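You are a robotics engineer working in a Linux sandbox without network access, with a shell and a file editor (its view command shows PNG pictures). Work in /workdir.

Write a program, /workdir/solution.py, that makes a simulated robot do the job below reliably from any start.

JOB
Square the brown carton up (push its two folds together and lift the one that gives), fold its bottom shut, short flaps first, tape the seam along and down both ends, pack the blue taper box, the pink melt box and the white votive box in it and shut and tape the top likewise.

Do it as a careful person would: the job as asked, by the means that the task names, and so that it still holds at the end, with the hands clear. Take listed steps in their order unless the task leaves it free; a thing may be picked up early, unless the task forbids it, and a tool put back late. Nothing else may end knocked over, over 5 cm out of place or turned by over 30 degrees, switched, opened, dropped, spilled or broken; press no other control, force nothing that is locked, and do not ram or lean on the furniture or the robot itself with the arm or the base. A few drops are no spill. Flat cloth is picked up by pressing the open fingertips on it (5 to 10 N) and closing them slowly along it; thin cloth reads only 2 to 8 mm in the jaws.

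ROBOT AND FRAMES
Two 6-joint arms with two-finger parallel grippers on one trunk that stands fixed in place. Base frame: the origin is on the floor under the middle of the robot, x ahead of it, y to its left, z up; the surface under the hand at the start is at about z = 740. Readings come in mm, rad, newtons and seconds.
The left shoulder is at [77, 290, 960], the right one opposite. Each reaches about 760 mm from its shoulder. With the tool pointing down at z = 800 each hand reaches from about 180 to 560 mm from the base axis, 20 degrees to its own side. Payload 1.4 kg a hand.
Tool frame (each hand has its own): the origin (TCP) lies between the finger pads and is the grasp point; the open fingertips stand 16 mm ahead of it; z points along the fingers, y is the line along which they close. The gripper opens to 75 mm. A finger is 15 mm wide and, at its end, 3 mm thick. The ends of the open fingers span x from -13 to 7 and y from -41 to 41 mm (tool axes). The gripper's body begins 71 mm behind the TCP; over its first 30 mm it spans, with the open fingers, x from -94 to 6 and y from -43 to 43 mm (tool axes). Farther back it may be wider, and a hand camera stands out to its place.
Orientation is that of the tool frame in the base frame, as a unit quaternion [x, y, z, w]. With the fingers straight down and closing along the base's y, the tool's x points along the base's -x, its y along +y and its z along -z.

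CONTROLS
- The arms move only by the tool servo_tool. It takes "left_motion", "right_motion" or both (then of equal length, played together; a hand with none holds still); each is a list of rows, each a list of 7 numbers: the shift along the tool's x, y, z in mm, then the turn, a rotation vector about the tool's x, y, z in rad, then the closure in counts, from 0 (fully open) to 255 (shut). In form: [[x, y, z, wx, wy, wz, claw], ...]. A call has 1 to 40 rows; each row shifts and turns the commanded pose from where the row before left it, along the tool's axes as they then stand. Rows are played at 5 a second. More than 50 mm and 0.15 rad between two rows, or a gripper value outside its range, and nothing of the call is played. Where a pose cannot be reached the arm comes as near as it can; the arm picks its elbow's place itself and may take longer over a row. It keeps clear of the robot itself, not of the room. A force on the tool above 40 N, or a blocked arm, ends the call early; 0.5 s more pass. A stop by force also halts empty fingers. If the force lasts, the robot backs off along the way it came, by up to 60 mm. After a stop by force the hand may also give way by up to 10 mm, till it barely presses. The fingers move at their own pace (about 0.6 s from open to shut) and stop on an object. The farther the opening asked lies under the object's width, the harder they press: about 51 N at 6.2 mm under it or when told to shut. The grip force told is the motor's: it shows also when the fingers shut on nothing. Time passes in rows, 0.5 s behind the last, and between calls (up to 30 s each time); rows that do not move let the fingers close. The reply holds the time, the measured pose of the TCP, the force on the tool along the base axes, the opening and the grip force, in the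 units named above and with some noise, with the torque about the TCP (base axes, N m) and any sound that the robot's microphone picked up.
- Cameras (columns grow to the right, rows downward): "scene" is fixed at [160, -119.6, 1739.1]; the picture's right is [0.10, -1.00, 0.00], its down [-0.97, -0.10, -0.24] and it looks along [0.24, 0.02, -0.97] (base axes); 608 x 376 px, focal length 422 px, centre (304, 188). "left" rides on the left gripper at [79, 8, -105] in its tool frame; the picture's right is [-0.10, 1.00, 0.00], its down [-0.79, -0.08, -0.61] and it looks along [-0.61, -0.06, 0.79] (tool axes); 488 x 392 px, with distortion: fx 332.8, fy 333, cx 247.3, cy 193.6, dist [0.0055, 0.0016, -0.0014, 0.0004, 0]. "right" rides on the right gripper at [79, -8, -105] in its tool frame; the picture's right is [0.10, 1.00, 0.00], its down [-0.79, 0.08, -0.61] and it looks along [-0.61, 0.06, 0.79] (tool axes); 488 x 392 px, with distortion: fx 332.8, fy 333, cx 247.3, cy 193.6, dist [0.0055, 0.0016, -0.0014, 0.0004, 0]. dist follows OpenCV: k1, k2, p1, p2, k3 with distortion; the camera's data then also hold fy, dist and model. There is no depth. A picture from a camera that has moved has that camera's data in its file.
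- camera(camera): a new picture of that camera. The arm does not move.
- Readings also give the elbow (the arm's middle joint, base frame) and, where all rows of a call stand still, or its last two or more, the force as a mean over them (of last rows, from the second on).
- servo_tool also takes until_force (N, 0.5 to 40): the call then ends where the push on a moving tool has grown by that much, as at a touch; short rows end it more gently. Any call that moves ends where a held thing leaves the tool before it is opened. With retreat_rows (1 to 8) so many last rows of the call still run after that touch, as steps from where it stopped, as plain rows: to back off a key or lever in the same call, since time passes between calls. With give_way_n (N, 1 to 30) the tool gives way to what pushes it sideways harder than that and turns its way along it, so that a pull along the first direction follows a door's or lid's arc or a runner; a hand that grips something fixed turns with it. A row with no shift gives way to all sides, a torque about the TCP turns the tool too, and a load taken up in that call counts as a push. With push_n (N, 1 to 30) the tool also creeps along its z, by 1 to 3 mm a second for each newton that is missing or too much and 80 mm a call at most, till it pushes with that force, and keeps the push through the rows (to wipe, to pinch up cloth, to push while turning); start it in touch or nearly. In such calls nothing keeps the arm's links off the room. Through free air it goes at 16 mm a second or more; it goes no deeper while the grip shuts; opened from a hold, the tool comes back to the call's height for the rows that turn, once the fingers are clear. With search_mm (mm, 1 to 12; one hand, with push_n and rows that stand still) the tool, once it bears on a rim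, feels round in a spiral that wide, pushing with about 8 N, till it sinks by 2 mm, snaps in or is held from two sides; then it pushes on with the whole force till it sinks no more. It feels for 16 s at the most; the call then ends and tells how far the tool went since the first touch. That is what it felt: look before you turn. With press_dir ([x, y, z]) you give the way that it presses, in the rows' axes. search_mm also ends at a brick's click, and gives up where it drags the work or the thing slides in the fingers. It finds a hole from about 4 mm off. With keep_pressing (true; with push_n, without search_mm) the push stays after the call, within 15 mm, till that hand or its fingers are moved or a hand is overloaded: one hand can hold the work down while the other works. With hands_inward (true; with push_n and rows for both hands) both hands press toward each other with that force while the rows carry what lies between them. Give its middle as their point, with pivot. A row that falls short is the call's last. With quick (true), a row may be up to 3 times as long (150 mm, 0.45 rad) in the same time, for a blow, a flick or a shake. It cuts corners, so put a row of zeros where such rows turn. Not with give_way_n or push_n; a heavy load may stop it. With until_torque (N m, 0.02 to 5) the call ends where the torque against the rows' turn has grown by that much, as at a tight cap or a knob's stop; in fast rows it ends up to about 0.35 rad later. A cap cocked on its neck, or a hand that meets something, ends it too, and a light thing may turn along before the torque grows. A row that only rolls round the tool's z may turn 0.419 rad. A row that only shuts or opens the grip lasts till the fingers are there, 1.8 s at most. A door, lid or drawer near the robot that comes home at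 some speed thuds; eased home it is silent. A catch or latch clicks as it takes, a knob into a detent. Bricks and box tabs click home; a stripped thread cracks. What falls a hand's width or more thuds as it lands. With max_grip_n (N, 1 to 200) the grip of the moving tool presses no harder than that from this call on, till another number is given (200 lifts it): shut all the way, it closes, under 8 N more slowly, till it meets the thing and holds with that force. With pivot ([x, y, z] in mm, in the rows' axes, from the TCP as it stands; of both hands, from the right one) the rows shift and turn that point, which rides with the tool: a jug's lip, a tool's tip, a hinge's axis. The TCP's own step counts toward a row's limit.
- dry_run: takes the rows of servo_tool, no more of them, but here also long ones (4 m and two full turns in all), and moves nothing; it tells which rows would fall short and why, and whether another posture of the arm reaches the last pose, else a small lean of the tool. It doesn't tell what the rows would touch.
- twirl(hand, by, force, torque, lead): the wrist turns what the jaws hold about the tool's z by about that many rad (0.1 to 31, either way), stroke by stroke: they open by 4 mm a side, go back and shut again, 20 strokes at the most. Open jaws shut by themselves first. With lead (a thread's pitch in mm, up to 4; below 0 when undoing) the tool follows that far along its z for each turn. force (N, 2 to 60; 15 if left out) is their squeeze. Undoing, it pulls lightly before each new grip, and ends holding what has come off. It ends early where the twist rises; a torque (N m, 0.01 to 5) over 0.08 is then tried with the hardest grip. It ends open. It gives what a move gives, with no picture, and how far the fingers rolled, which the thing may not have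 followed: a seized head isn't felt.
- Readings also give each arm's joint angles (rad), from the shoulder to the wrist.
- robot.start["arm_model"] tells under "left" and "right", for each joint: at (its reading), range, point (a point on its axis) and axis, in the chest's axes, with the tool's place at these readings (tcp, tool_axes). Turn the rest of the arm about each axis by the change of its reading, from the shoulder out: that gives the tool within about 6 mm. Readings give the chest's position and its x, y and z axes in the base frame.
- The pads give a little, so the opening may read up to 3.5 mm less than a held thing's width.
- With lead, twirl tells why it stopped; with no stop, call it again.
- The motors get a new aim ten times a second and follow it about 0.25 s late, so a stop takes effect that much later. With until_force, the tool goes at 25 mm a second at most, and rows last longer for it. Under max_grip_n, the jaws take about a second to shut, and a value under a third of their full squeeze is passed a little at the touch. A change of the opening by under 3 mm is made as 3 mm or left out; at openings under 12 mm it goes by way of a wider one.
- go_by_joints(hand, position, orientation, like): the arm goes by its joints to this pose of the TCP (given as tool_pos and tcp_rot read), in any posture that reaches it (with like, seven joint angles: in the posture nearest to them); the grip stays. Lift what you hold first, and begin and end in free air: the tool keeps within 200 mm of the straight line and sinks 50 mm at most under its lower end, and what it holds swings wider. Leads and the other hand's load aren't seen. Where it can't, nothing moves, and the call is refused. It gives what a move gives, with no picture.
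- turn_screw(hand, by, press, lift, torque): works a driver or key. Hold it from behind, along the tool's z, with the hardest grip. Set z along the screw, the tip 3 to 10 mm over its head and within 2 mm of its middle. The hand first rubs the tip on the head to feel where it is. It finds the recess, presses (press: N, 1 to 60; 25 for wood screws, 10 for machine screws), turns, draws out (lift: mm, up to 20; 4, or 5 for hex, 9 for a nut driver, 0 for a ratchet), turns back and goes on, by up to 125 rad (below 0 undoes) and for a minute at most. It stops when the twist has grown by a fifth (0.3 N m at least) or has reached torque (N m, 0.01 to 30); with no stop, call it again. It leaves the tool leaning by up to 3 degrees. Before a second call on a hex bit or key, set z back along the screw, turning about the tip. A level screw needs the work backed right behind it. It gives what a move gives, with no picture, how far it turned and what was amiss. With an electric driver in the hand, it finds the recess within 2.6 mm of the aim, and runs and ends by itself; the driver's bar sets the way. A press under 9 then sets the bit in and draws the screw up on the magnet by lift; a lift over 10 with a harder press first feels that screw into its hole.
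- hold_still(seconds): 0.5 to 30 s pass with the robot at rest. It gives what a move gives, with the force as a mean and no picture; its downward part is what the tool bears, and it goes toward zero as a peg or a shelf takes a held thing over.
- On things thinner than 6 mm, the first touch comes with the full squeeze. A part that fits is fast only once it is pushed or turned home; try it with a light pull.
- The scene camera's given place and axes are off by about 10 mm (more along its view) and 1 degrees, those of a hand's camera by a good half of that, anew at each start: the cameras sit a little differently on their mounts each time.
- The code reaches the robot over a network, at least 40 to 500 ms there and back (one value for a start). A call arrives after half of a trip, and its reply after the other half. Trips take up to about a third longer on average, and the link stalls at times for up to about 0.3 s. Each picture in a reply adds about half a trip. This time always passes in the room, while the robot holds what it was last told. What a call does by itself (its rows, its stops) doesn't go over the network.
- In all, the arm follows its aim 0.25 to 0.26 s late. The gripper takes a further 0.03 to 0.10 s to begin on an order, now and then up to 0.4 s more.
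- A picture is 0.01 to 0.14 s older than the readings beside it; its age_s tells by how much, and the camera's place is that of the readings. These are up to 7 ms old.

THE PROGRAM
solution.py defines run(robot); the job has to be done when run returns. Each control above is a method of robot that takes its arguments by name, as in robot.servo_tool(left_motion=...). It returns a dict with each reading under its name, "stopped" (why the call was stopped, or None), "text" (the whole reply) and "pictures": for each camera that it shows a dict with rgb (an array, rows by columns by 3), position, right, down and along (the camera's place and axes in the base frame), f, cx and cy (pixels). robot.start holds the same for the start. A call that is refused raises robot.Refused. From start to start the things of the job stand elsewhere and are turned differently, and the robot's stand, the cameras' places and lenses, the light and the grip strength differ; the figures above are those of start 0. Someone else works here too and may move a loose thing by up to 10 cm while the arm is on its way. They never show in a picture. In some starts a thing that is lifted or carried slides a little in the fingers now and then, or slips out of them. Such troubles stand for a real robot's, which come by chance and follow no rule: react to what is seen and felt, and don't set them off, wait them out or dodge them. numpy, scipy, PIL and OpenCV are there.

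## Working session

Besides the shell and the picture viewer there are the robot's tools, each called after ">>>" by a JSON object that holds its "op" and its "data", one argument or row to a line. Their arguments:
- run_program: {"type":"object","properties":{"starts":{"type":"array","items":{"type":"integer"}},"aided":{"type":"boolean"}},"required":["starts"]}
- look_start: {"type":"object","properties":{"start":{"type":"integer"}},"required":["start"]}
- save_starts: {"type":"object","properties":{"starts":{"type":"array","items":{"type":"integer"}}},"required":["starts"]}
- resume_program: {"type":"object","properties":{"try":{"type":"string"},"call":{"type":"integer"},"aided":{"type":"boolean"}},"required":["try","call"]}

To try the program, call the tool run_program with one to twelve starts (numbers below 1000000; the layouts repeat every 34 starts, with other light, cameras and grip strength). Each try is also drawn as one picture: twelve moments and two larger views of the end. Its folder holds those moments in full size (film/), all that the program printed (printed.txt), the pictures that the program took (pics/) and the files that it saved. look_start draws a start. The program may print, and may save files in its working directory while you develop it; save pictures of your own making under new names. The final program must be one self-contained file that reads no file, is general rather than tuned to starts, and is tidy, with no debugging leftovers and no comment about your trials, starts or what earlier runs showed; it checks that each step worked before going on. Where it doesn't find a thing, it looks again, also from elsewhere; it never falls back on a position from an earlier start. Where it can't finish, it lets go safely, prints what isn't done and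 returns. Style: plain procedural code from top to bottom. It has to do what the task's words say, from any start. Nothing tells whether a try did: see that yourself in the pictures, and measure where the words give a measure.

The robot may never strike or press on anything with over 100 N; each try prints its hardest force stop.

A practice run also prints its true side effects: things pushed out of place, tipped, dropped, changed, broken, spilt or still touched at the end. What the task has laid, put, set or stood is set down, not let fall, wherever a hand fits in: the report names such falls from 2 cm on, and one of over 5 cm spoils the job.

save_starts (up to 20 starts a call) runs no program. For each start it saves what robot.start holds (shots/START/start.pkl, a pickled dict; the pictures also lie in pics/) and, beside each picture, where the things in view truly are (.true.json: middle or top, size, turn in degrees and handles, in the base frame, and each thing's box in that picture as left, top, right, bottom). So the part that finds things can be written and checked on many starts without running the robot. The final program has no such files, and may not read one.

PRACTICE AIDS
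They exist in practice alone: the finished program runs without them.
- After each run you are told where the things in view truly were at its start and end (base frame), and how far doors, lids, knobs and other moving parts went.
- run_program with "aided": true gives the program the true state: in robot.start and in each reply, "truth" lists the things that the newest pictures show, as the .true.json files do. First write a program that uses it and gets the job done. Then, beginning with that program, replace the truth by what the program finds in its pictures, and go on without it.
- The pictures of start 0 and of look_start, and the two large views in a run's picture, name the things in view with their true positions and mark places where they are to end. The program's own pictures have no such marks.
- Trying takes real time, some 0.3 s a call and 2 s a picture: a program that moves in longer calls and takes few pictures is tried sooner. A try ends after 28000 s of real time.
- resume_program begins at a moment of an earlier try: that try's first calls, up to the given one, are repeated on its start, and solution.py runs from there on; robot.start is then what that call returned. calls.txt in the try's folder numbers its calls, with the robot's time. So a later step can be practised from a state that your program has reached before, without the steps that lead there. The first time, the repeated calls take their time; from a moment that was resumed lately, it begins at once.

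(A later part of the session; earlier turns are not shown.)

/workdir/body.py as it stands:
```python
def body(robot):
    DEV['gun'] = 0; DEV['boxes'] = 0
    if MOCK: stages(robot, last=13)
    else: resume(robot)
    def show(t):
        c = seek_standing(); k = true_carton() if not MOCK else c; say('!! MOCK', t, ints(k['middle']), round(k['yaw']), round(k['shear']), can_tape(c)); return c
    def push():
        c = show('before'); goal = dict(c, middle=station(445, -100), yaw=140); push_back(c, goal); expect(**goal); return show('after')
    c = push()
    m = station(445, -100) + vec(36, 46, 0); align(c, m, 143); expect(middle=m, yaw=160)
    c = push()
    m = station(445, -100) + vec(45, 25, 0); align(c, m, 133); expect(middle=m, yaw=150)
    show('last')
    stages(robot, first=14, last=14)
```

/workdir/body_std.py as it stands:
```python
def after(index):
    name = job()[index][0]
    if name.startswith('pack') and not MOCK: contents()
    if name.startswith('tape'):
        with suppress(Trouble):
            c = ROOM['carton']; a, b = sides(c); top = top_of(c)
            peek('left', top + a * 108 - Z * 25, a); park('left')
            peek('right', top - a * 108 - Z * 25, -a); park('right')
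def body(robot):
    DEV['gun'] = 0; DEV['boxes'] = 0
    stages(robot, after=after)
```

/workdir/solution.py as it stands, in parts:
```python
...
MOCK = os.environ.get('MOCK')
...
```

```bash
cd /workdir; cp body_std.py body.py; rm -rf old/src_101; cp -r src old/src_101; cat > fin.sh <<'E'
cat src/a_motion.py src/b_*.py src/c_steps.py src/d_job.py > solution.py
python - <<'P'
import ast,re,collections
s=open('solution.py').read(); t=ast.parse(s)
names=collections.Counter(n.id for n in ast.walk(t) if isinstance(n,ast.Name) and isinstance(n.ctx,ast.Load))
top=[]
for n in t.body:
    if isinstance(n,(ast.FunctionDef,ast.ClassDef)): top.append(n.name)
    if isinstance(n,ast.Assign):
        for x in ast.walk(n):
            if isinstance(x,ast.Name) and isinstance(x.ctx,ast.Store): top.append(x.id)
    if isinstance(n,(ast.Import,ast.ImportFrom)):
        for a in n.names: top.append((a.asname or a.name).split('.')[0])
print('unused',[x for x in top if not names[x]], 'dups',[k for k,v in collections.Counter(top).items() if v>1])
import builtins
for f in ast.walk(t):
    if isinstance(f,ast.FunctionDef):
        st={x.id for x in ast.walk(f) if isinstance(x,ast.Name) and isinstance(x.ctx,ast.Store)}|{a.arg for a in f.args.args}
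        ld={x.id for x in ast.walk(f) if isinstance(x,ast.Name) and isinstance(x.ctx,ast.Load)}
        u=[x for x in st-ld if x!='_']
        if u: print('unused in',f.name,u)
allst={x.id for x in ast.walk(t) if isinstance(x,ast.Name) and isinstance(x.ctx,ast.Store)}|{a.arg for a in ast.walk(t) if isinstance(a,ast.arg)}|{f.name for f in ast.walk(t) if isinstance(f,ast.FunctionDef)}|{h.name for h in ast.walk(t) if isinstance(h,ast.ExceptHandler)}|set(top)|set(dir(builtins))
print('undefined',[n for n in names if n not in allst])
L=s.split('\n'); print(len(L),'lines; longest',max(map(len,L)), 'over140',sum(len(l)>140 for l in L))
print([l for l in L if re.search(r'truth|open\(|MOCK|debug|TODO|pickle',l)])
P
E
sh fin.sh; cat src/a_motion.py
```

```text
unused ['run'] dups []
undefined []
1826 lines; longest 141 over140 1
[]
"""Squares up a carton, tapes its bottom, packs three boxes into it and tapes its top.

Lengths are in mm, angles in degrees (joint readings in rad) and forces in newtons.
"""
import math
from contextlib import suppress
from functools import partial
from itertools import product

import cv2
import numpy as np
from scipy.optimize import least_squares
from scipy.spatial.transform import Rotation

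HANDS = ('left', 'right')
X, Y, Z = np.eye(3)
TABLE = 740.0

LINK = {}   # the robot, its newest readings and what it has heard
ARM = {}    # for each hand: its kinematic model
HAND = {}   # for each hand: what it was last told and what it holds
ROOM = {}   # what has been found in the room


class Trouble(Exception):
    """A step did not work."""


def check(good, complaint):
    if not good:
        raise Trouble(complaint)


# ---------------------------------------------------------------- geometry

def vec(*values):
    return np.array(values, float)


def cos(degrees):
    return math.cos(math.radians(degrees))


def sin(degrees):
    return math.sin(math.radians(degrees))


def norm(v):
    return float(np.linalg.norm(v))


def unit(v):
    return np.asarray(v, float) / norm(v)


def level(point):
    """The place on the table under a point."""
    return vec(point[0], point[1], TABLE)


def heading(degrees):
    return vec(cos(degrees), sin(degrees), 0)


def bearing(v):
    return math.degrees(math.atan2(v[1], v[0]))


def wrap(degrees, period=360):
    return (degrees + period / 2) % period - period / 2


def frame(z, x):
    """Axes with the given z, and with x as near the given one as it can be."""
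    z = unit(z)
    x = unit(x - z * (x @ z))
    return np.column_stack([x, np.cross(z, x), z])


def matrix(turn):
    return cv2.Rodrigues(np.asarray(turn, float))[0]


def rotvec(R):
    return Rotation.from_matrix(R).as_rotvec()


def about(axis, degrees):
    return matrix(unit(axis) * math.radians(degrees))


def between(a, b, share):
    return a[0] + (b[0] - a[0]) * share, a[1] @ matrix(rotvec(a[1].T @ b[1]) * share)


def steps(a, b, shift, turn):
    """How many steps of at most this shift and turn (rad) lead from one pose to another."""
    return max(1, math.ceil(max(norm(a[0] - b[0]) / shift, norm(rotvec(a[1].T @ b[1])) / turn) - 1e-6))


# ---------------------------------------------------------------- kinematics

JOINTS = [0, 1, 3, 4, 5, 6]
TCP = np.zeros(3)                                         # the grasp point, tool frame
TIP = vec(-3, 0, 16)                                      # middle of the fingertips, tool frame
STIFFNESS = vec(80, 80, 80, 10, 10, 10)                   # of the joints, N m / rad
FRICTION = vec(0.58, 0.78, 0.64, 0.22, 0.19, 0.16)        # of unloaded joints, N m
BINDING = vec(0.16, 0.16, 0.16, 0.03, 0.03, 0.03)         # share of a joint's load that adds to its friction
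ELBOW = 0.52                                              # the least bend at which the arm still follows well, rad
SAG = 0.04                                                # share of the arm's weight that the motors leave unborne
EXACT = np.zeros(15)   # an arm's errors: of its six joints, of its base's place, of its camera's place and turn


def load_arms(start):
    chest = vec(*start['chest position'])
    for hand in HANDS:
        model = start['arm_model'][hand]
        ARM[hand] = dict(at=np.array(model['at'])[JOINTS], range=np.array(model['range'])[JOINTS],
                         points=np.array(model['point'])[JOINTS] + chest,
                         axes=np.array([unit(a) for a in np.array(model['axis'])[JOINTS]]),
                         p=vec(*model['tcp']) + chest, R=np.array(model['tool_axes']).T, errors=EXACT)
        HAND[hand] = dict(claw=0, load=None, held=[])
        anchor(hand)


def forward(hand, q, errors=None):
    """Tool position, tool axes, joint points and joint axes where the joints read q."""
    arm = ARM[hand]
    errors = arm['errors'] if errors is None else errors
    R, shift, points, axes = np.eye(3), errors[6:9], [], []
    for point, axis, angle in zip(arm['points'], arm['axes'], q + np.radians(errors[:6]) - arm['at']):
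        points.append(R @ point + shift)
        axes.append(R @ axis)
        R = R @ matrix(axis * angle)
        shift = points[-1] - R @ point
    return R @ arm['p'] + shift, R @ arm['R'], np.array(points), np.array(axes)


def inverse(hand, p, R, q, rounds=40):
    """Joint angles near q that reach a pose, and by how much they miss it."""
    low, high = ARM[hand]['range'].T
    for _ in range(rounds):
        now, axes_now, points, axes = forward(hand, q)
        miss = np.r_[p - now, 200 * rotvec(R @ axes_now.T)]
        if norm(miss) < 0.1:
            break
        slope = np.vstack([np.cross(axes, now - points).T, 200 * axes.T])
        change = np.linalg.solve(slope.T @ slope + 30 * np.eye(6), slope.T @ miss)
        q = np.clip(q + change * min(1, 0.4 / np.abs(change).max()), low + 0.02, high - 0.02)
    return q, norm(miss)


def shoulder(hand):
    return ARM[hand]['points'][0]


def facing(hand, p, roll=0.0):
    """Joint angles with the arm turned toward a point and the hand pointing down."""
    turn = math.radians(bearing(p - shoulder(hand))) * ARM[hand]['axes'][0][2]
    return vec(turn, 0.4, 1.4, 1.0, math.pi / 2, roll)


def best_posture(hand, point, R, on, weights, margin, bend=ELBOW):
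    """Joint angles, clear of their limits, that bring the tool's point `on` to `point` in axes near R."""
    low, high = ARM[hand]['range'].T
    low, high = low + math.radians(margin), high - math.radians(margin)
    low[2] = bend

    def miss(q, weigh):
        p, axes = forward(hand, q)[:2]
        return np.r_[p + axes @ on - point, weigh @ rotvec(axes @ R.T)]

    def slope(q, weigh):
        p, tool_axes, points, axes = forward(hand, q)
        return np.vstack([np.cross(axes, p + tool_axes @ on - points).T, weigh @ axes.T])

    q = facing(hand, point)
    for scale in (60, 6):
        q = least_squares(miss, q, slope, (low, high), xtol=1e-3, ftol=1e-4, max_nfev=60, args=(scale * np.diag(weights) @ R.T,)).x
    return q


def nearest(hand, point, R, on=TIP, weights=(1, 1, 1), margin=8, bend=ELBOW):
    """The axes nearest to R in which the arm brings the tool's point `on` to `point`."""
    return forward(hand, best_posture(hand, point, R, on, weights, margin, bend))[1]


def posture(hand, p, R):
    """Joint angles that reach a pose, or None."""
    for roll in (0, -1.5, 1.5, None):
        start = best_posture(hand, p, R, TCP, (20, 20, 20), 2) if roll is None else facing(hand, p, roll)
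        q, miss = inverse(hand, p, R, start, 30)
        if miss < 3:
            return q
    return None


# ---------------------------------------------------------------- motion

def call(control, **arguments):
    reply = getattr(LINK['robot'], control)(**arguments)
    if 'left_tool_pos' in reply:
        LINK['now'] = reply
    LINK['heard'] += str(reply.get('heard', ''))
    return reply


def joints(hand):
    return np.array(LINK['now'][hand + '_joint angles'])[JOINTS]


def reading(hand):
    now = LINK['now']
    return joints(hand), vec(*now[hand + '_tool_pos']), Rotation.from_quat(now[hand + '_tcp_rot']).as_matrix()


def corrected(hand, q, p, R, errors=None):
    """Where the tool truly is at these readings."""
    read, true = forward(hand, q, EXACT), forward(hand, q, errors)
    return p + true[0] - read[0], true[1] @ read[1].T @ R


def pose(hand):
    return corrected(hand, *reading(hand))


def place(hand, on=TIP):
    p, R = pose(hand)
    return p + R @ on


def opening(hand):
    return LINK['now'][hand + '_gripper_width']


def claw(gap):
    return round(255 * (1 - gap / 75))


def way(point, R, force=None, gap=None, on=TIP):
    """A waypoint: the tool's point `on` lies at `point` and pushes with `force`, the jaws `gap` apart."""
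    return point - R @ on, R, None if gap is None else claw(gap), None if force is None else (force, on)


def leads(hand, q, push):
    """How far the soft joints have to be led to bear their load and to push, and how much farther to move."""
    p, R, points, axes = forward(hand, q)
    weight, torque = np.zeros(6), np.zeros(6)
    for last, middle, force in ((2, points[1:3].mean(axis=0), 13), (3, points[2:4].mean(axis=0), 10),
                                (6, p + R @ vec(-35, 0, -140), 15)):
        weight[:last] += np.cross(axes, middle - points)[:last, 2] * force / 1000
    for burden in (HAND[hand]['load'], push):
        if burden is not None:
            torque += np.cross(axes, p + R @ burden[1] - points) @ burden[0] / 1000
    return (torque + SAG * weight) / STIFFNESS, (FRICTION + BINDING * np.abs(weight + torque)) / STIFFNESS


def anchor(hand):
    """Makes the pose that the arm reads its commanded pose, from which all later rows count."""
    q, p, R = reading(hand)
    HAND[hand].update(told=q, aim=(p, R), push=None, anchored=False)
    with suppress(LINK['robot'].Refused):
        call('go_by_joints', hand=hand, position=p.tolist(), orientation=Rotation.from_matrix(R).as_quat().tolist(),
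             like=LINK['now'][hand + '_joint angles'])
        HAND[hand]['anchored'] = True
    adopt(hand)


def adopt(hand, normals=(), on=TIP):
    """Lets the next move start from where the hand has got to, so that it makes up what is missing.

    Along the normals of what the point `on` presses against, the goal stays, and so does the force.
    """
    state = HAND[hand]
    p, R = pose(hand)
    for normal in normals:
        p = p + normal * (normal @ (state['goal'][0] + state['goal'][1] @ on - p - R @ on))
    q = inverse(hand, p, R, joints(hand))[0]
    lead, friction = leads(hand, q, state['push'])
    trail = np.clip((state['told'] - q - lead) / friction, -1, 1)
    state.update(goal=(p, R), q=q, trail=trail, extra=state['told'] - q - lead - friction * trail)


def blend(a, b, share):
    if a is None and b is None:
        return None
    a, b = a or (0 * b[0], b[1]), b or (0 * a[0], a[1])
    return a[0] + (b[0] - a[0]) * share, a[1] + (b[1] - a[1]) * share


def advance(hand, last, goal, near, **changes):
    """The state that follows the last one, with the hand at a goal and its joints near the given angles."""
    q, miss = inverse(hand, *goal, near)
    check(miss < 20, 'a pose is out of reach')
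    state = dict(last, goal=goal, q=q, trail=np.clip(last['trail'] + (q - last['q']) / 0.002, -1, 1), **changes)
    lead, friction = leads(hand, q, state['push'])
    low, high = ARM[hand]['range'].T
    told = np.clip(q + lead + friction * state['trail'] + state['extra'], low + 0.005, high - 0.005)
    return dict(state, told=told, aim=forward(hand, told, EXACT)[:2])


def plan(ways, shift, turn, swing, free):
    """The states that the hands pass through, one for each row."""
    states = {hand: [dict(HAND[hand])] for hand in ways}
    for index in range(len(next(iter(ways.values())))):
        starts = {hand: states[hand][-1] for hand in ways}
        ends = {hand: (*ways[hand][index], None, None)[:4] for hand in ways}
        count = max(steps(starts[hand]['goal'], ends[hand], shift, turn) for hand in ways)
        if swing:
            arcs = {hand: posture(hand, *ends[hand][:2]) for hand in ways}
            check(all(q is not None for q in arcs.values()), 'a pose is out of reach')
            count = max(count, *(int(np.abs(arcs[hand] - starts[hand]['q']).max() / (1.3 * turn)) for hand in ways))
        for share in np.arange(1, count + 1) / count:
            news = {}
            for hand in ways:
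                start, last, (_, _, jaws, push) = starts[hand], states[hand][-1], ends[hand]
                near = start['q'] + (arcs[hand] - start['q']) * share if swing else last['q']
                goal = forward(hand, near)[:2] if swing else between(start['goal'], ends[hand], share)
                news[hand] = advance(hand, last, goal, near, push=blend(start['push'], push, share),
                                     extra=start['extra'] * (1 - share * free), claw=start['claw'] if jaws is None else jaws)
            parts = max(steps(states[hand][-1]['aim'], news[hand]['aim'], 48, 0.145) for hand in ways)
            for hand, new in news.items():
                aim = states[hand][-1]['aim']
                states[hand] += [dict(new, aim=between(aim, new['aim'], (k + 1) / parts)) for k in range(parts)]
    return states


def row(a, b, jaws):
    return [*(a[1].T @ (b[0] - a[0])).tolist(), *rotvec(a[1].T @ b[1]).tolist(), jaws]


def servo(**arguments):
    reply = call('servo_tool', **arguments)
    if reply['stopped'] or 'out of reach' in reply['text']:
        for hand in HANDS:
            anchor(hand)
        raise Trouble(reply['stopped'] or 'a move fell short')
    for hand in HANDS:
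        check(HAND[hand]['load'] is None or opening(hand) > 15, 'the %s hand has lost its load' % hand)


def play(ways, shift=30, turn=0.11, rest=1, swing=False, free=False, **options):
    """Plays each hand's waypoints, in straight lines or (swing) by the joints, and rests for some rows."""
    states = plan(ways, shift, turn, swing, free)
    for hand in ways:
        states[hand] += states[hand][-1:] * rest
    for first in range(0, len(states[hand]) - 1, 40):
        rows = {}
        for hand in ways:
            part = states[hand][first:first + 41]
            rows[hand + '_motion'] = [row(a['aim'], b['aim'], b['claw']) for a, b in zip(part, part[1:])]
            HAND[hand] = dict(part[-1])
        servo(**rows, **options)


def press_on(ways, **options):
    """Like play, but from where the hands are: what holds them up meets more force with every call."""
    for hand in ways:
        adopt(hand)
    play(ways, **options)


def move(ways, **options):
    """Like play, but through free air: it drops the force that was built up before."""
    for hand in ways:
        if not HAND[hand]['anchored']:
            anchor(hand)
    press_on(ways, free=True, **options)


def wedge(hand, end, normals=(), **options):
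    """Presses on among flaps. They spring about between the jaws, so a stop for a thing that has left these does not count."""
    for _ in range(4):
        try:
            adopt(hand, normals)
            return play({hand: [end]}, shift=8, **options)
        except Trouble as trouble:
            check('left the tool' in str(trouble), str(trouble))


def grip(hand, gap, force=200):
    """Works the jaws in place and gives their opening."""
    HAND[hand]['claw'] = claw(gap)
    with suppress(Trouble):
        servo(**{hand + '_motion': [[0] * 6 + [claw(gap)]] * 3}, max_grip_n=force)
    return opening(hand)


def let_go(hand, gap):
    HAND[hand].update(load=None, held=[])
    grip(hand, gap)


def lift_off(hand, rise):
    """Raises the hand straight up."""
    point, R = place(hand), pose(hand)[1]
    move({hand: [way(point + Z * up, nearest(hand, point + Z * up, R)) for up in (rise / 3, rise * 2 / 3, rise)]})


# ---------------------------------------------------------------- ways through free air

FINGER = [(-3, 0, 8, 10), (-15, 3, -20, 22), (-15, 12, -55, 25), (-50, 12, -60, 25), (-80, 15, -62, 20)]
PALM = [(-44, 0, -110, 45), (-44, 0, -170, 45), (40, 0, -120, 12), (93, 0, -118, 22)]


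def balls(hand, q, gap=None):
    """Middles and radii of balls that fill the hand, what it holds and the arm."""
    p, R, points, _ = forward(hand, q)
    half = (75 * (1 - HAND[hand]['claw'] / 255) if gap is None else gap) / 2
    fingers = [(x, side * (half + y), z, r) for side in (-1, 1) for x, y, z, r in FINGER]
    tool = np.array(fingers + PALM + HAND[hand]['held'], float)
    links = [points[k] + (points[k + 1] - points[k]) * share for k in (1, 2) for share in (0.3, 0.55, 0.8, 1)]
    return np.vstack([p + tool[:, :3] @ R.T, links, points[4]]), np.r_[tool[:, 3], [45] * 9]


def clearance(hand, q, gap=None):
    """How far the arm stays from the table, the other arm, the robot's shelf and the carton."""
    middles, radii = balls(hand, q, gap)
    other = HANDS[hand == 'left']
    others, sizes = balls(other, HAND[other]['q'])
    room = np.minimum(middles[:, 2] - TABLE, (np.linalg.norm(middles[:, None] - others, axis=2) - sizes - 20).min(axis=1))
    for middle, along, half, top in [(vec(60, 0, 0), X, (100, 500), 870), *ROOM.get('blocks', [])]:
        offset = middles - middle
        out = np.column_stack([np.abs(offset @ along) - half[0], np.abs(offset @ np.cross(Z, along)) - half[1],
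                               middles[:, 2] - top])
        room = np.minimum(room, np.linalg.norm(np.maximum(out, 0), axis=1) + np.minimum(out.max(axis=1), 0))
    return (room - radii).min()


def raised(hand, q, rise):
    """Joint angles that hold the tool higher up, turned as little as may be."""
    p, R = forward(hand, q)[:2]
    up, miss = inverse(hand, p + Z * rise, R, q, 15)
    if miss < 1 and up[2] > min(q[2], 0.6) - 0.01 and abs(up[3]) < max(1.42, abs(q[3]) + 0.01):
        return up
    up = q.copy()
    for _ in range(12):
        now, _, points, axes = forward(hand, up)
        slope = np.cross(axes, now - points).T[:, :3]
        up[:3] += 0.7 * np.linalg.solve(slope.T @ slope + 100 * np.eye(3), slope.T @ (p + Z * rise - now))
        up[2] = max(up[2], min(q[2], 0.6))
    low, high = ARM[hand]['range'].T
    return np.clip(up, low + 0.05, high - 0.05)


def free_rises(hand, q):
    """The postures straight above q, by their rise, from the first that is clear of everything."""
    above = {rise: raised(hand, q, rise) for rise in range(0, 281, 40)}
    room = {rise: min(clearance(hand, up), 5) for rise, up in above.items()}
    return {rise: up for rise, up in above.items() if rise >= max(room, key=room.get)}


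def route(hand, end):
    """Waypoints that lead up, over and down to a pose."""
    first, last = joints(hand), posture(hand, *end[:2])
    check(last is not None, 'a pose is out of reach')
    ups, downs = (free_rises(hand, q) for q in (first, last))
    spare = [clearance(hand, q) - 3 for q in (first, last)]
    low = [forward(hand, q)[0][2] - 3 for q in (first, last)]
    best = None
    for up, down in sorted(((a, b) for a in ups for b in downs), key=sum):
        worst = 0
        for share in np.linspace(0, 1, 17):
            q = ups[up] + (downs[down] - ups[up]) * share
            need = min(25, spare[0] + 100 * share + up, spare[1] + 100 * (1 - share) + down)
            height = min(TABLE + 130, low[0] + 900 * share + up, low[1] + 900 * (1 - share) + down)
            worst = min(worst, clearance(hand, q) - need, forward(hand, q)[0][2] - height)
            if best is not None and worst <= best[0]:
                break
        if best is None or worst > best[0]:
            best = worst, [forward(hand, q)[:2] for q, rise in ((ups[up], up), (downs[down], down)) if rise]
        if worst >= 0:
            break
    return best[1] + [end]


def travel(hand, end):
    """Goes through free air to a waypoint."""
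    path = route(hand, end)
    try:
        move({hand: path}, swing=True)
    except Trouble:
        check(HAND[hand]['load'] is None, 'the %s hand was held up with its load' % hand)
        park(hand)
        move({hand: route(hand, end)}, swing=True)


def arch(hand, end, on, rise):
    """Goes to a waypoint with the tool's point `on` on a flat arch, while the tool turns as the joints would turn it."""
    first, last = joints(hand), posture(hand, *end[:2])
    check(last is not None, 'a pose is out of reach')
    start, path = place(hand, on), []
    for share in np.arange(1, 6) / 6:
        point = start + (end[0] + end[1] @ on - start) * share + Z * rise * sin(180 * share)
        R = forward(hand, first + (last - first) * share)[1]
        path.append(way(point, nearest(hand, point, R, on, bend=min(first[2], last[2], 0.85)), on=on))
    move({hand: path + [end]})


def park(*hands):
    """Turns the arms aside, out of the scene camera's view of the table."""
    ways = {}
    for hand in hands or HANDS:
        out = heading(90 if hand == 'left' else -100)
        end = level(shoulder(hand)) + out * 290 + Z * 300, frame(out * sin(20) - Z * cos(20), -out)
        if norm(pose(hand)[0] - end[0]) > 40:
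            ways[hand] = route(hand, end)
    count = max(map(len, ways.values()), default=0)
    if ways:
        move({hand: path + path[-1:] * (count - len(path)) for hand, path in ways.items()}, shift=45, turn=0.13, rest=0, swing=True)
```

```bash
cd /workdir; cat src/d_job.py
```

```text
# ---------------------------------------------------------------- looking

FLAPS = 'near end', 'far end', 'near side', 'far side'


def seek_flat():
    return seek('carton', find_flat, 'right', ((420, -150), (500, -300), (500, 0)))


def seek_lying():
    flat = ROOM['flat']
    ROOM['flat'] = flat = seek('carton', partial(find_lying, flat=flat), 'right', [flat['middle']])
    ROOM['blocks'] = [(flat['middle'] + Y * 75, Y, (140, 130), TABLE + 160)] if flat['open'] > 50 else []
    return flat


def expect(**changes):
    """Notes how the standing carton ought to be by now, and keeps the arms' ways clear of it."""
    ROOM['carton'] = carton = dict(ROOM.get('carton', {}), **changes)
    ROOM['blocks'] = [(carton['middle'], heading(carton['yaw']), (118, 88), height_of(carton) + 2)]
    return carton


def expect_bent(name, angle):
    expect(bends=[angle if flap == name else bend for flap, bend in zip(FLAPS, ROOM['carton']['bends'])])


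def seek_standing():
    carton = ROOM['carton']
    return expect(**seek('carton', partial(find_standing, carton=carton), 'right', [carton['middle']]))


def seek_box(name):
    spots = (ROOM.get(name, dict(middle=(400, 150)))['middle'], (380, 380), (600, 100), (400, -100))
    return seek(name + ' box', partial(find_box, name=name), 'left', spots)


def seek_gun():
    spots = (ROOM.get('gun', dict(middle=(450, -450)))['middle'], (450, -200), (400, -650))
    ROOM['gun'] = seek('tape gun', find_gun, 'right', spots)
    return ROOM['gun']


def station(x, y, inset=112):
    """A place for the standing carton, far enough from the table's edge."""
    return vec(max(x, ROOM['front'] + inset), y, TABLE)


def bring(middle, yaw, near=45, aligned=12):
    """Looks at the open carton, and moves it if it does not stand about as wanted."""
    for _ in range(4):
        carton = seek_standing()
        if norm(carton['middle'] - middle) < near and abs(wrap(carton['yaw'] - yaw)) < aligned:
            return carton
        carry(carton, middle, yaw)
        expect(middle=middle, yaw=yaw)
    raise Trouble('the carton could not be moved')


# ---------------------------------------------------------------- the steps of the job

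def get_bearings():
    flat = seek_flat()
    park()
    cameras = [shoot('scene')]
    for hand in HANDS:
        for q in viewpoints(hand, flat['middle'], 6):
            travel(hand, (*forward(hand, q)[:2], claw(0)))
            cameras.append(shoot(hand))
        park(hand)
    check(norm(seek_flat()['middle'] - flat['middle']) < 5, 'the carton was moved meanwhile')
    calibrate(cameras, (*flat['middle'][:2], flat['yaw'], flat['open']))


def survey():
    ROOM['flat'] = flat = seek_flat()
    solids = lying_shape(*flat['middle'][:2], flat['yaw'], flat['open'])
    for name in SIZES:
        ROOM[name] = seek_box(name)
        solids += box_shape(name, *ROOM[name]['middle'][:2], ROOM[name]['yaw'])
    right = seek_gun()['middle'][1] + 55
    park()
    camera = shoot('scene')
    ROOM['front'], ROOM['left'] = measure_table(camera, solids)
    ROOM['other brown'] = other_brown(camera, solids)
    ROOM['spot'] = vec(max(468, ROOM['front'] + 165), max(-135, right + 290), TABLE)
    end, ROOM['row'] = ROOM['spot'][1] + 285 + sum(size[0] + 25 for size in SIZES.values()), []
    for name in sorted(SIZES, key=lambda name: norm(ROOM[name]['middle'] - shoulder('left'))):
        middle = vec(ROOM['front'] + 66, end - SIZES[name][0] / 2, TABLE)
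        end -= SIZES[name][0] + 25
        ROOM['row'].append(dict(name=name, middle=middle, yaw=90 if middle[1] < shoulder('left')[1] else 270))


def put_aside(number):
    """Lays a box in the row along the table's front edge, out of the carton's way."""
    box = ROOM['row'][number]
    lay_box(box, take_box(box['name']))


def lay_out():
    """Drags the carton, while it lies about flat, to where both hands can work on it."""
    for _ in range(5):
        flat = seek_lying()
        off, turn = flat['middle'] - ROOM['spot'], wrap(-93 - flat['yaw'])
        if flat['open'] > 30 or (abs(off[0]) < 14 and abs(off[1]) < 25 and abs(turn) < 7):
            return flat
        yaw = flat['yaw'] + np.clip(turn, -60, 60)
        drag_flat(flat, ROOM['spot'], yaw)
        ROOM['flat'] = dict(flat, middle=ROOM['spot'], yaw=yaw)
    raise Trouble('the carton did not follow the fingers')


def open_carton():
    flat = lay_out()
    if flat['open'] < 72:
        square_up(flat)
        check(seek_lying()['open'] > 72, 'the carton did not stay open')


def stand_carton():
    stand_up(seek_lying(), station(420, -85), 125)
    expect(middle=station(420, -85), yaw=125, shear=0, give=10, rim=TABLE + DEPTH + FLAP, bends=[0, 0, 0, 0])
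    seek_standing()


def fold_short(name):
    fold_flap('right', bring(station(420, -85), 125), name)
    expect_bent(name, 60)


def crease_short(name):
    crease_flap(bring(station(420, -85), 125, 60, 16), name)
    expect_bent(name, 85)
    expect(give=3)


def fold_long(name):
    """The carton slides across as a long flap is folded, and is set off its place by as much."""
    offset, near, aligned = (-12, 20, 6) if name == 'far side' else (8, 22, 6)
    fold_flap('left', bring(station(445, -100) + heading(233) * offset, 143, near, aligned), name)
    expect_bent(name, 35)


def flatten_long(name):
    flatten_flap(seek_standing(), name)
    expect_bent(name, 45)


def shift_gun(goal):
    for _ in range(4):
        gun = seek_gun()
        if norm(gun['middle'] - goal['middle']) < 22 and abs(wrap(gun['yaw'] - goal['yaw'])) < 8:
            return
        grasps = [grasp for grasp in (TO_SHIFT, TO_TAPE)
                  if all(posture('right', *on_gun(at, grasp)[:2]) is not None for at in (gun, goal))]
        check(grasps, 'the tape gun is out of reach')
        travel('right', on_gun(gun, grasps[0], 140, gap=70))
        gun = find_gun(shoot('right'), gun['middle'], 110) or gun
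        take_gun(gun, grasps[0], 22)
        ROOM.setdefault('gun home', gun)
        play(dict(right=[on_gun(goal, grasps[0], up=22)]))
        lay_gun(goal, grasps[0])
    raise Trouble('the tape gun could not be shifted')


def ready_gun():
    """Turns the tape gun so that the right hand can take it the way it needs it."""
    shift_gun(dict(middle=vec(max(425, ROOM['front'] + 90), -415, TABLE), yaw=61))


def return_gun():
    shift_gun(ROOM['gun home'])


def put_gun_down():
    travel('right', on_gun(*HAND['right']['taken'], up=70))
    lay_gun(*HAND['right']['taken'])


def tape():
    ready_gun()
    carton = seek_standing()
    if not can_tape(carton):
        goal = dict(carton, middle=station(445, -100), yaw=140)
        push_back(carton, goal)
        expect(**goal)
        carton = seek_standing()
    taped = carton['tape'] > 0.35
    if not taped:
        expect(bends=[90, 90, 45, 45])
    take_gun(ROOM['gun'], TO_TAPE, 40)
    hold_shut(carton, taped)
    held = find_standing(shoot('scene'), dict(carton, bends=[90] * 4, give=1)) or carton
    check(norm(held['middle'] - carton['middle']) < 16, 'the long flaps did not close')
    whole = tape_seam(expect(middle=held['middle'], bends=[90] * 4, give=1))
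    park('left')
    put_gun_down()
    check(seek_standing()['tape'] > 0.85 and whole, 'the tape did not run in one piece')


def turn_upright():
    middle = station(425, min(-40, ROOM['left'] - 250))
    yaw = bearing((shoulder('left') + shoulder('right')) / 2 - middle) % 360
    if seek_standing()['tape'] > 0.5:
        expect(rim=TABLE + DEPTH + FLAP, bends=[90] * 4)
        align(seek_standing(), middle, yaw)
        expect(middle=middle, yaw=yaw)
        carton = seek_standing()
        check(abs(carton['yaw'] - yaw) < 9 and abs(carton['middle'][1] - middle[1]) < 25, 'the carton could not be turned')
        expect(rim=TABLE + DEPTH + 2, bends=[0] * 4)
        turn_over(carton)
        check(seek_standing()['tape'] < 0.5, 'the carton did not roll over')


def pack(name):
    """The blue box lies lengthwise on the bottom, the others across it and away from the near end."""
    carton = bring(station(415, -20, 85), 230, 25, 8)
    yaw, floor = bearing(-sides(carton)[0]), carton['middle'] + Z * 2 * BOARD
    if norm(ROOM[name]['middle'] - carton['middle']) < 60:
        return
    if name == 'blue':
        box = dict(name=name, middle=floor + heading(yaw + 90) * 7 + Z * 10, yaw=yaw)
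        lower_box(box, take_box(name, 15, 15, 11), carton['rim'], np.zeros(3))
    else:
        entry, end = (about(Z, yaw) @ (*spot, SIZES['blue'][2]) for spot in ACROSS[name])
        lower_box(dict(name=name, middle=floor + end, yaw=yaw + 90), take_box(name, 30, 4, 15), carton['rim'], end - entry)


def turn_to_close():
    if ROOM['carton']['yaw'] > 180:
        expect(yaw=ROOM['carton']['yaw'] - 180)
    bring(station(420, -85), 125)


def make_room():
    """Shoves the upper boxes along until none shows where the far flap has to swing."""
    for _ in range(3):
        carton = bring(station(420, -85), 125, 60, 16)
        shove_contents(carton)
        (along, across), camera = sides(carton), shoot('right')
        gap = along * np.arange(-95, -35, 3)[:, None, None] + across * np.arange(-60, 61, 3)[:, None]
        if np.mean(sample(camera, signs(camera, 'pink'), carton['middle'] + Z * 67 + gap) > 0.3) < 0.01:
            return


def back_off():
    """Gets both hands clear after something went wrong, and lays down what they carry."""
    for hand in HANDS:
        if HAND[hand]['load'] is not None and opening(hand) < 15:
            thing = HAND[hand]['taken'][0]
            ROOM[thing['name']] = dict(thing, middle=level(place(hand, HAND[hand]['load'][1])))
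            HAND[hand].update(load=None, held=[])
    for hand in reversed(HANDS):
        if HAND[hand]['load'] is None:
            grip(hand, min(opening(hand) + 18 * (opening(hand) > 1), 75))
        behind = 60 - forward(hand, joints(hand))[2][4][0]
        with suppress(Trouble):
            if behind > 0 and abs(place(hand)[1]) < 200:
                move({hand: [(pose(hand)[0] + X * behind + Z * 60, pose(hand)[1])]})
            if place(hand)[2] < TABLE + 260:
                lift_off(hand, 110)
    if HAND['left']['load'] is not None:
        lay_box(*HAND['left']['taken'])
    if HAND['right']['load'] is not None:
        park('left')
        put_gun_down()
    park()


def job():
    """The steps of the job, each with its name and how often it may be tried."""
    def closing(part, between):
        return [('fold the near short %s flap' % part, 4, partial(fold_short, 'near end')),
                ('crease that flap', 5, partial(crease_short, 'near end')),
                *between,
                ('fold the far short %s flap' % part, 4, partial(fold_short, 'far end')),
                ('crease that flap', 5, partial(crease_short, 'far end')),
                ('fold the far long %s flap' % part, 3, partial(fold_long, 'far side')),
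                ('flatten that flap', 3, partial(flatten_long, 'far side')),
                ('fold the near long %s flap' % part, 3, partial(fold_long, 'near side')),
                ('tape the %s' % part, 6, tape)]

    return [('calibrate the arms and cameras', 3, get_bearings),
            ('find the things', 2, survey),
            *[('put a box aside', 3, partial(put_aside, number)) for number in range(len(SIZES))],
            ('square the carton up', 10, open_carton),
            ('stand the carton up', 3, stand_carton),
            *closing('bottom', []),
            ('turn the carton over', 4, turn_upright),
            *[('pack the %s box' % name, 4, partial(pack, name)) for name in SIZES],
            ('turn the carton round', 3, turn_to_close),
            *closing('top', [('make room for the far flap', 3, make_room)]),
            ('put the tape gun back', 3, return_gun),
            ('get the hands clear', 2, park)]


def attempt(tries, step):
    """Does a step, backing off and beginning anew when it goes wrong. Gives the last trouble, if it never worked."""
    for _ in range(tries):
        try:
            step()
            return None
        except (Trouble, LINK['robot'].Refused) as trouble:
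            last = trouble
        for _ in range(2):
            with suppress(Trouble, LINK['robot'].Refused):
                back_off()
                break
    return last


def run(robot):
    LINK.update(robot=robot, now=robot.start, heard='')
    load_arms(robot.start)
    to_do = job()
    for index, (name, tries, step) in enumerate(to_do):
        trouble = attempt(tries, step)
        if trouble:
            if 'gun home' in ROOM:
                attempt(2, return_gun)
            print('Could not %s: %s.' % (name, trouble))
            print('Not done: %s.' % '; '.join(name for name, *_ in to_do[index:]))
            return
    print('The carton is packed and taped shut.')
```

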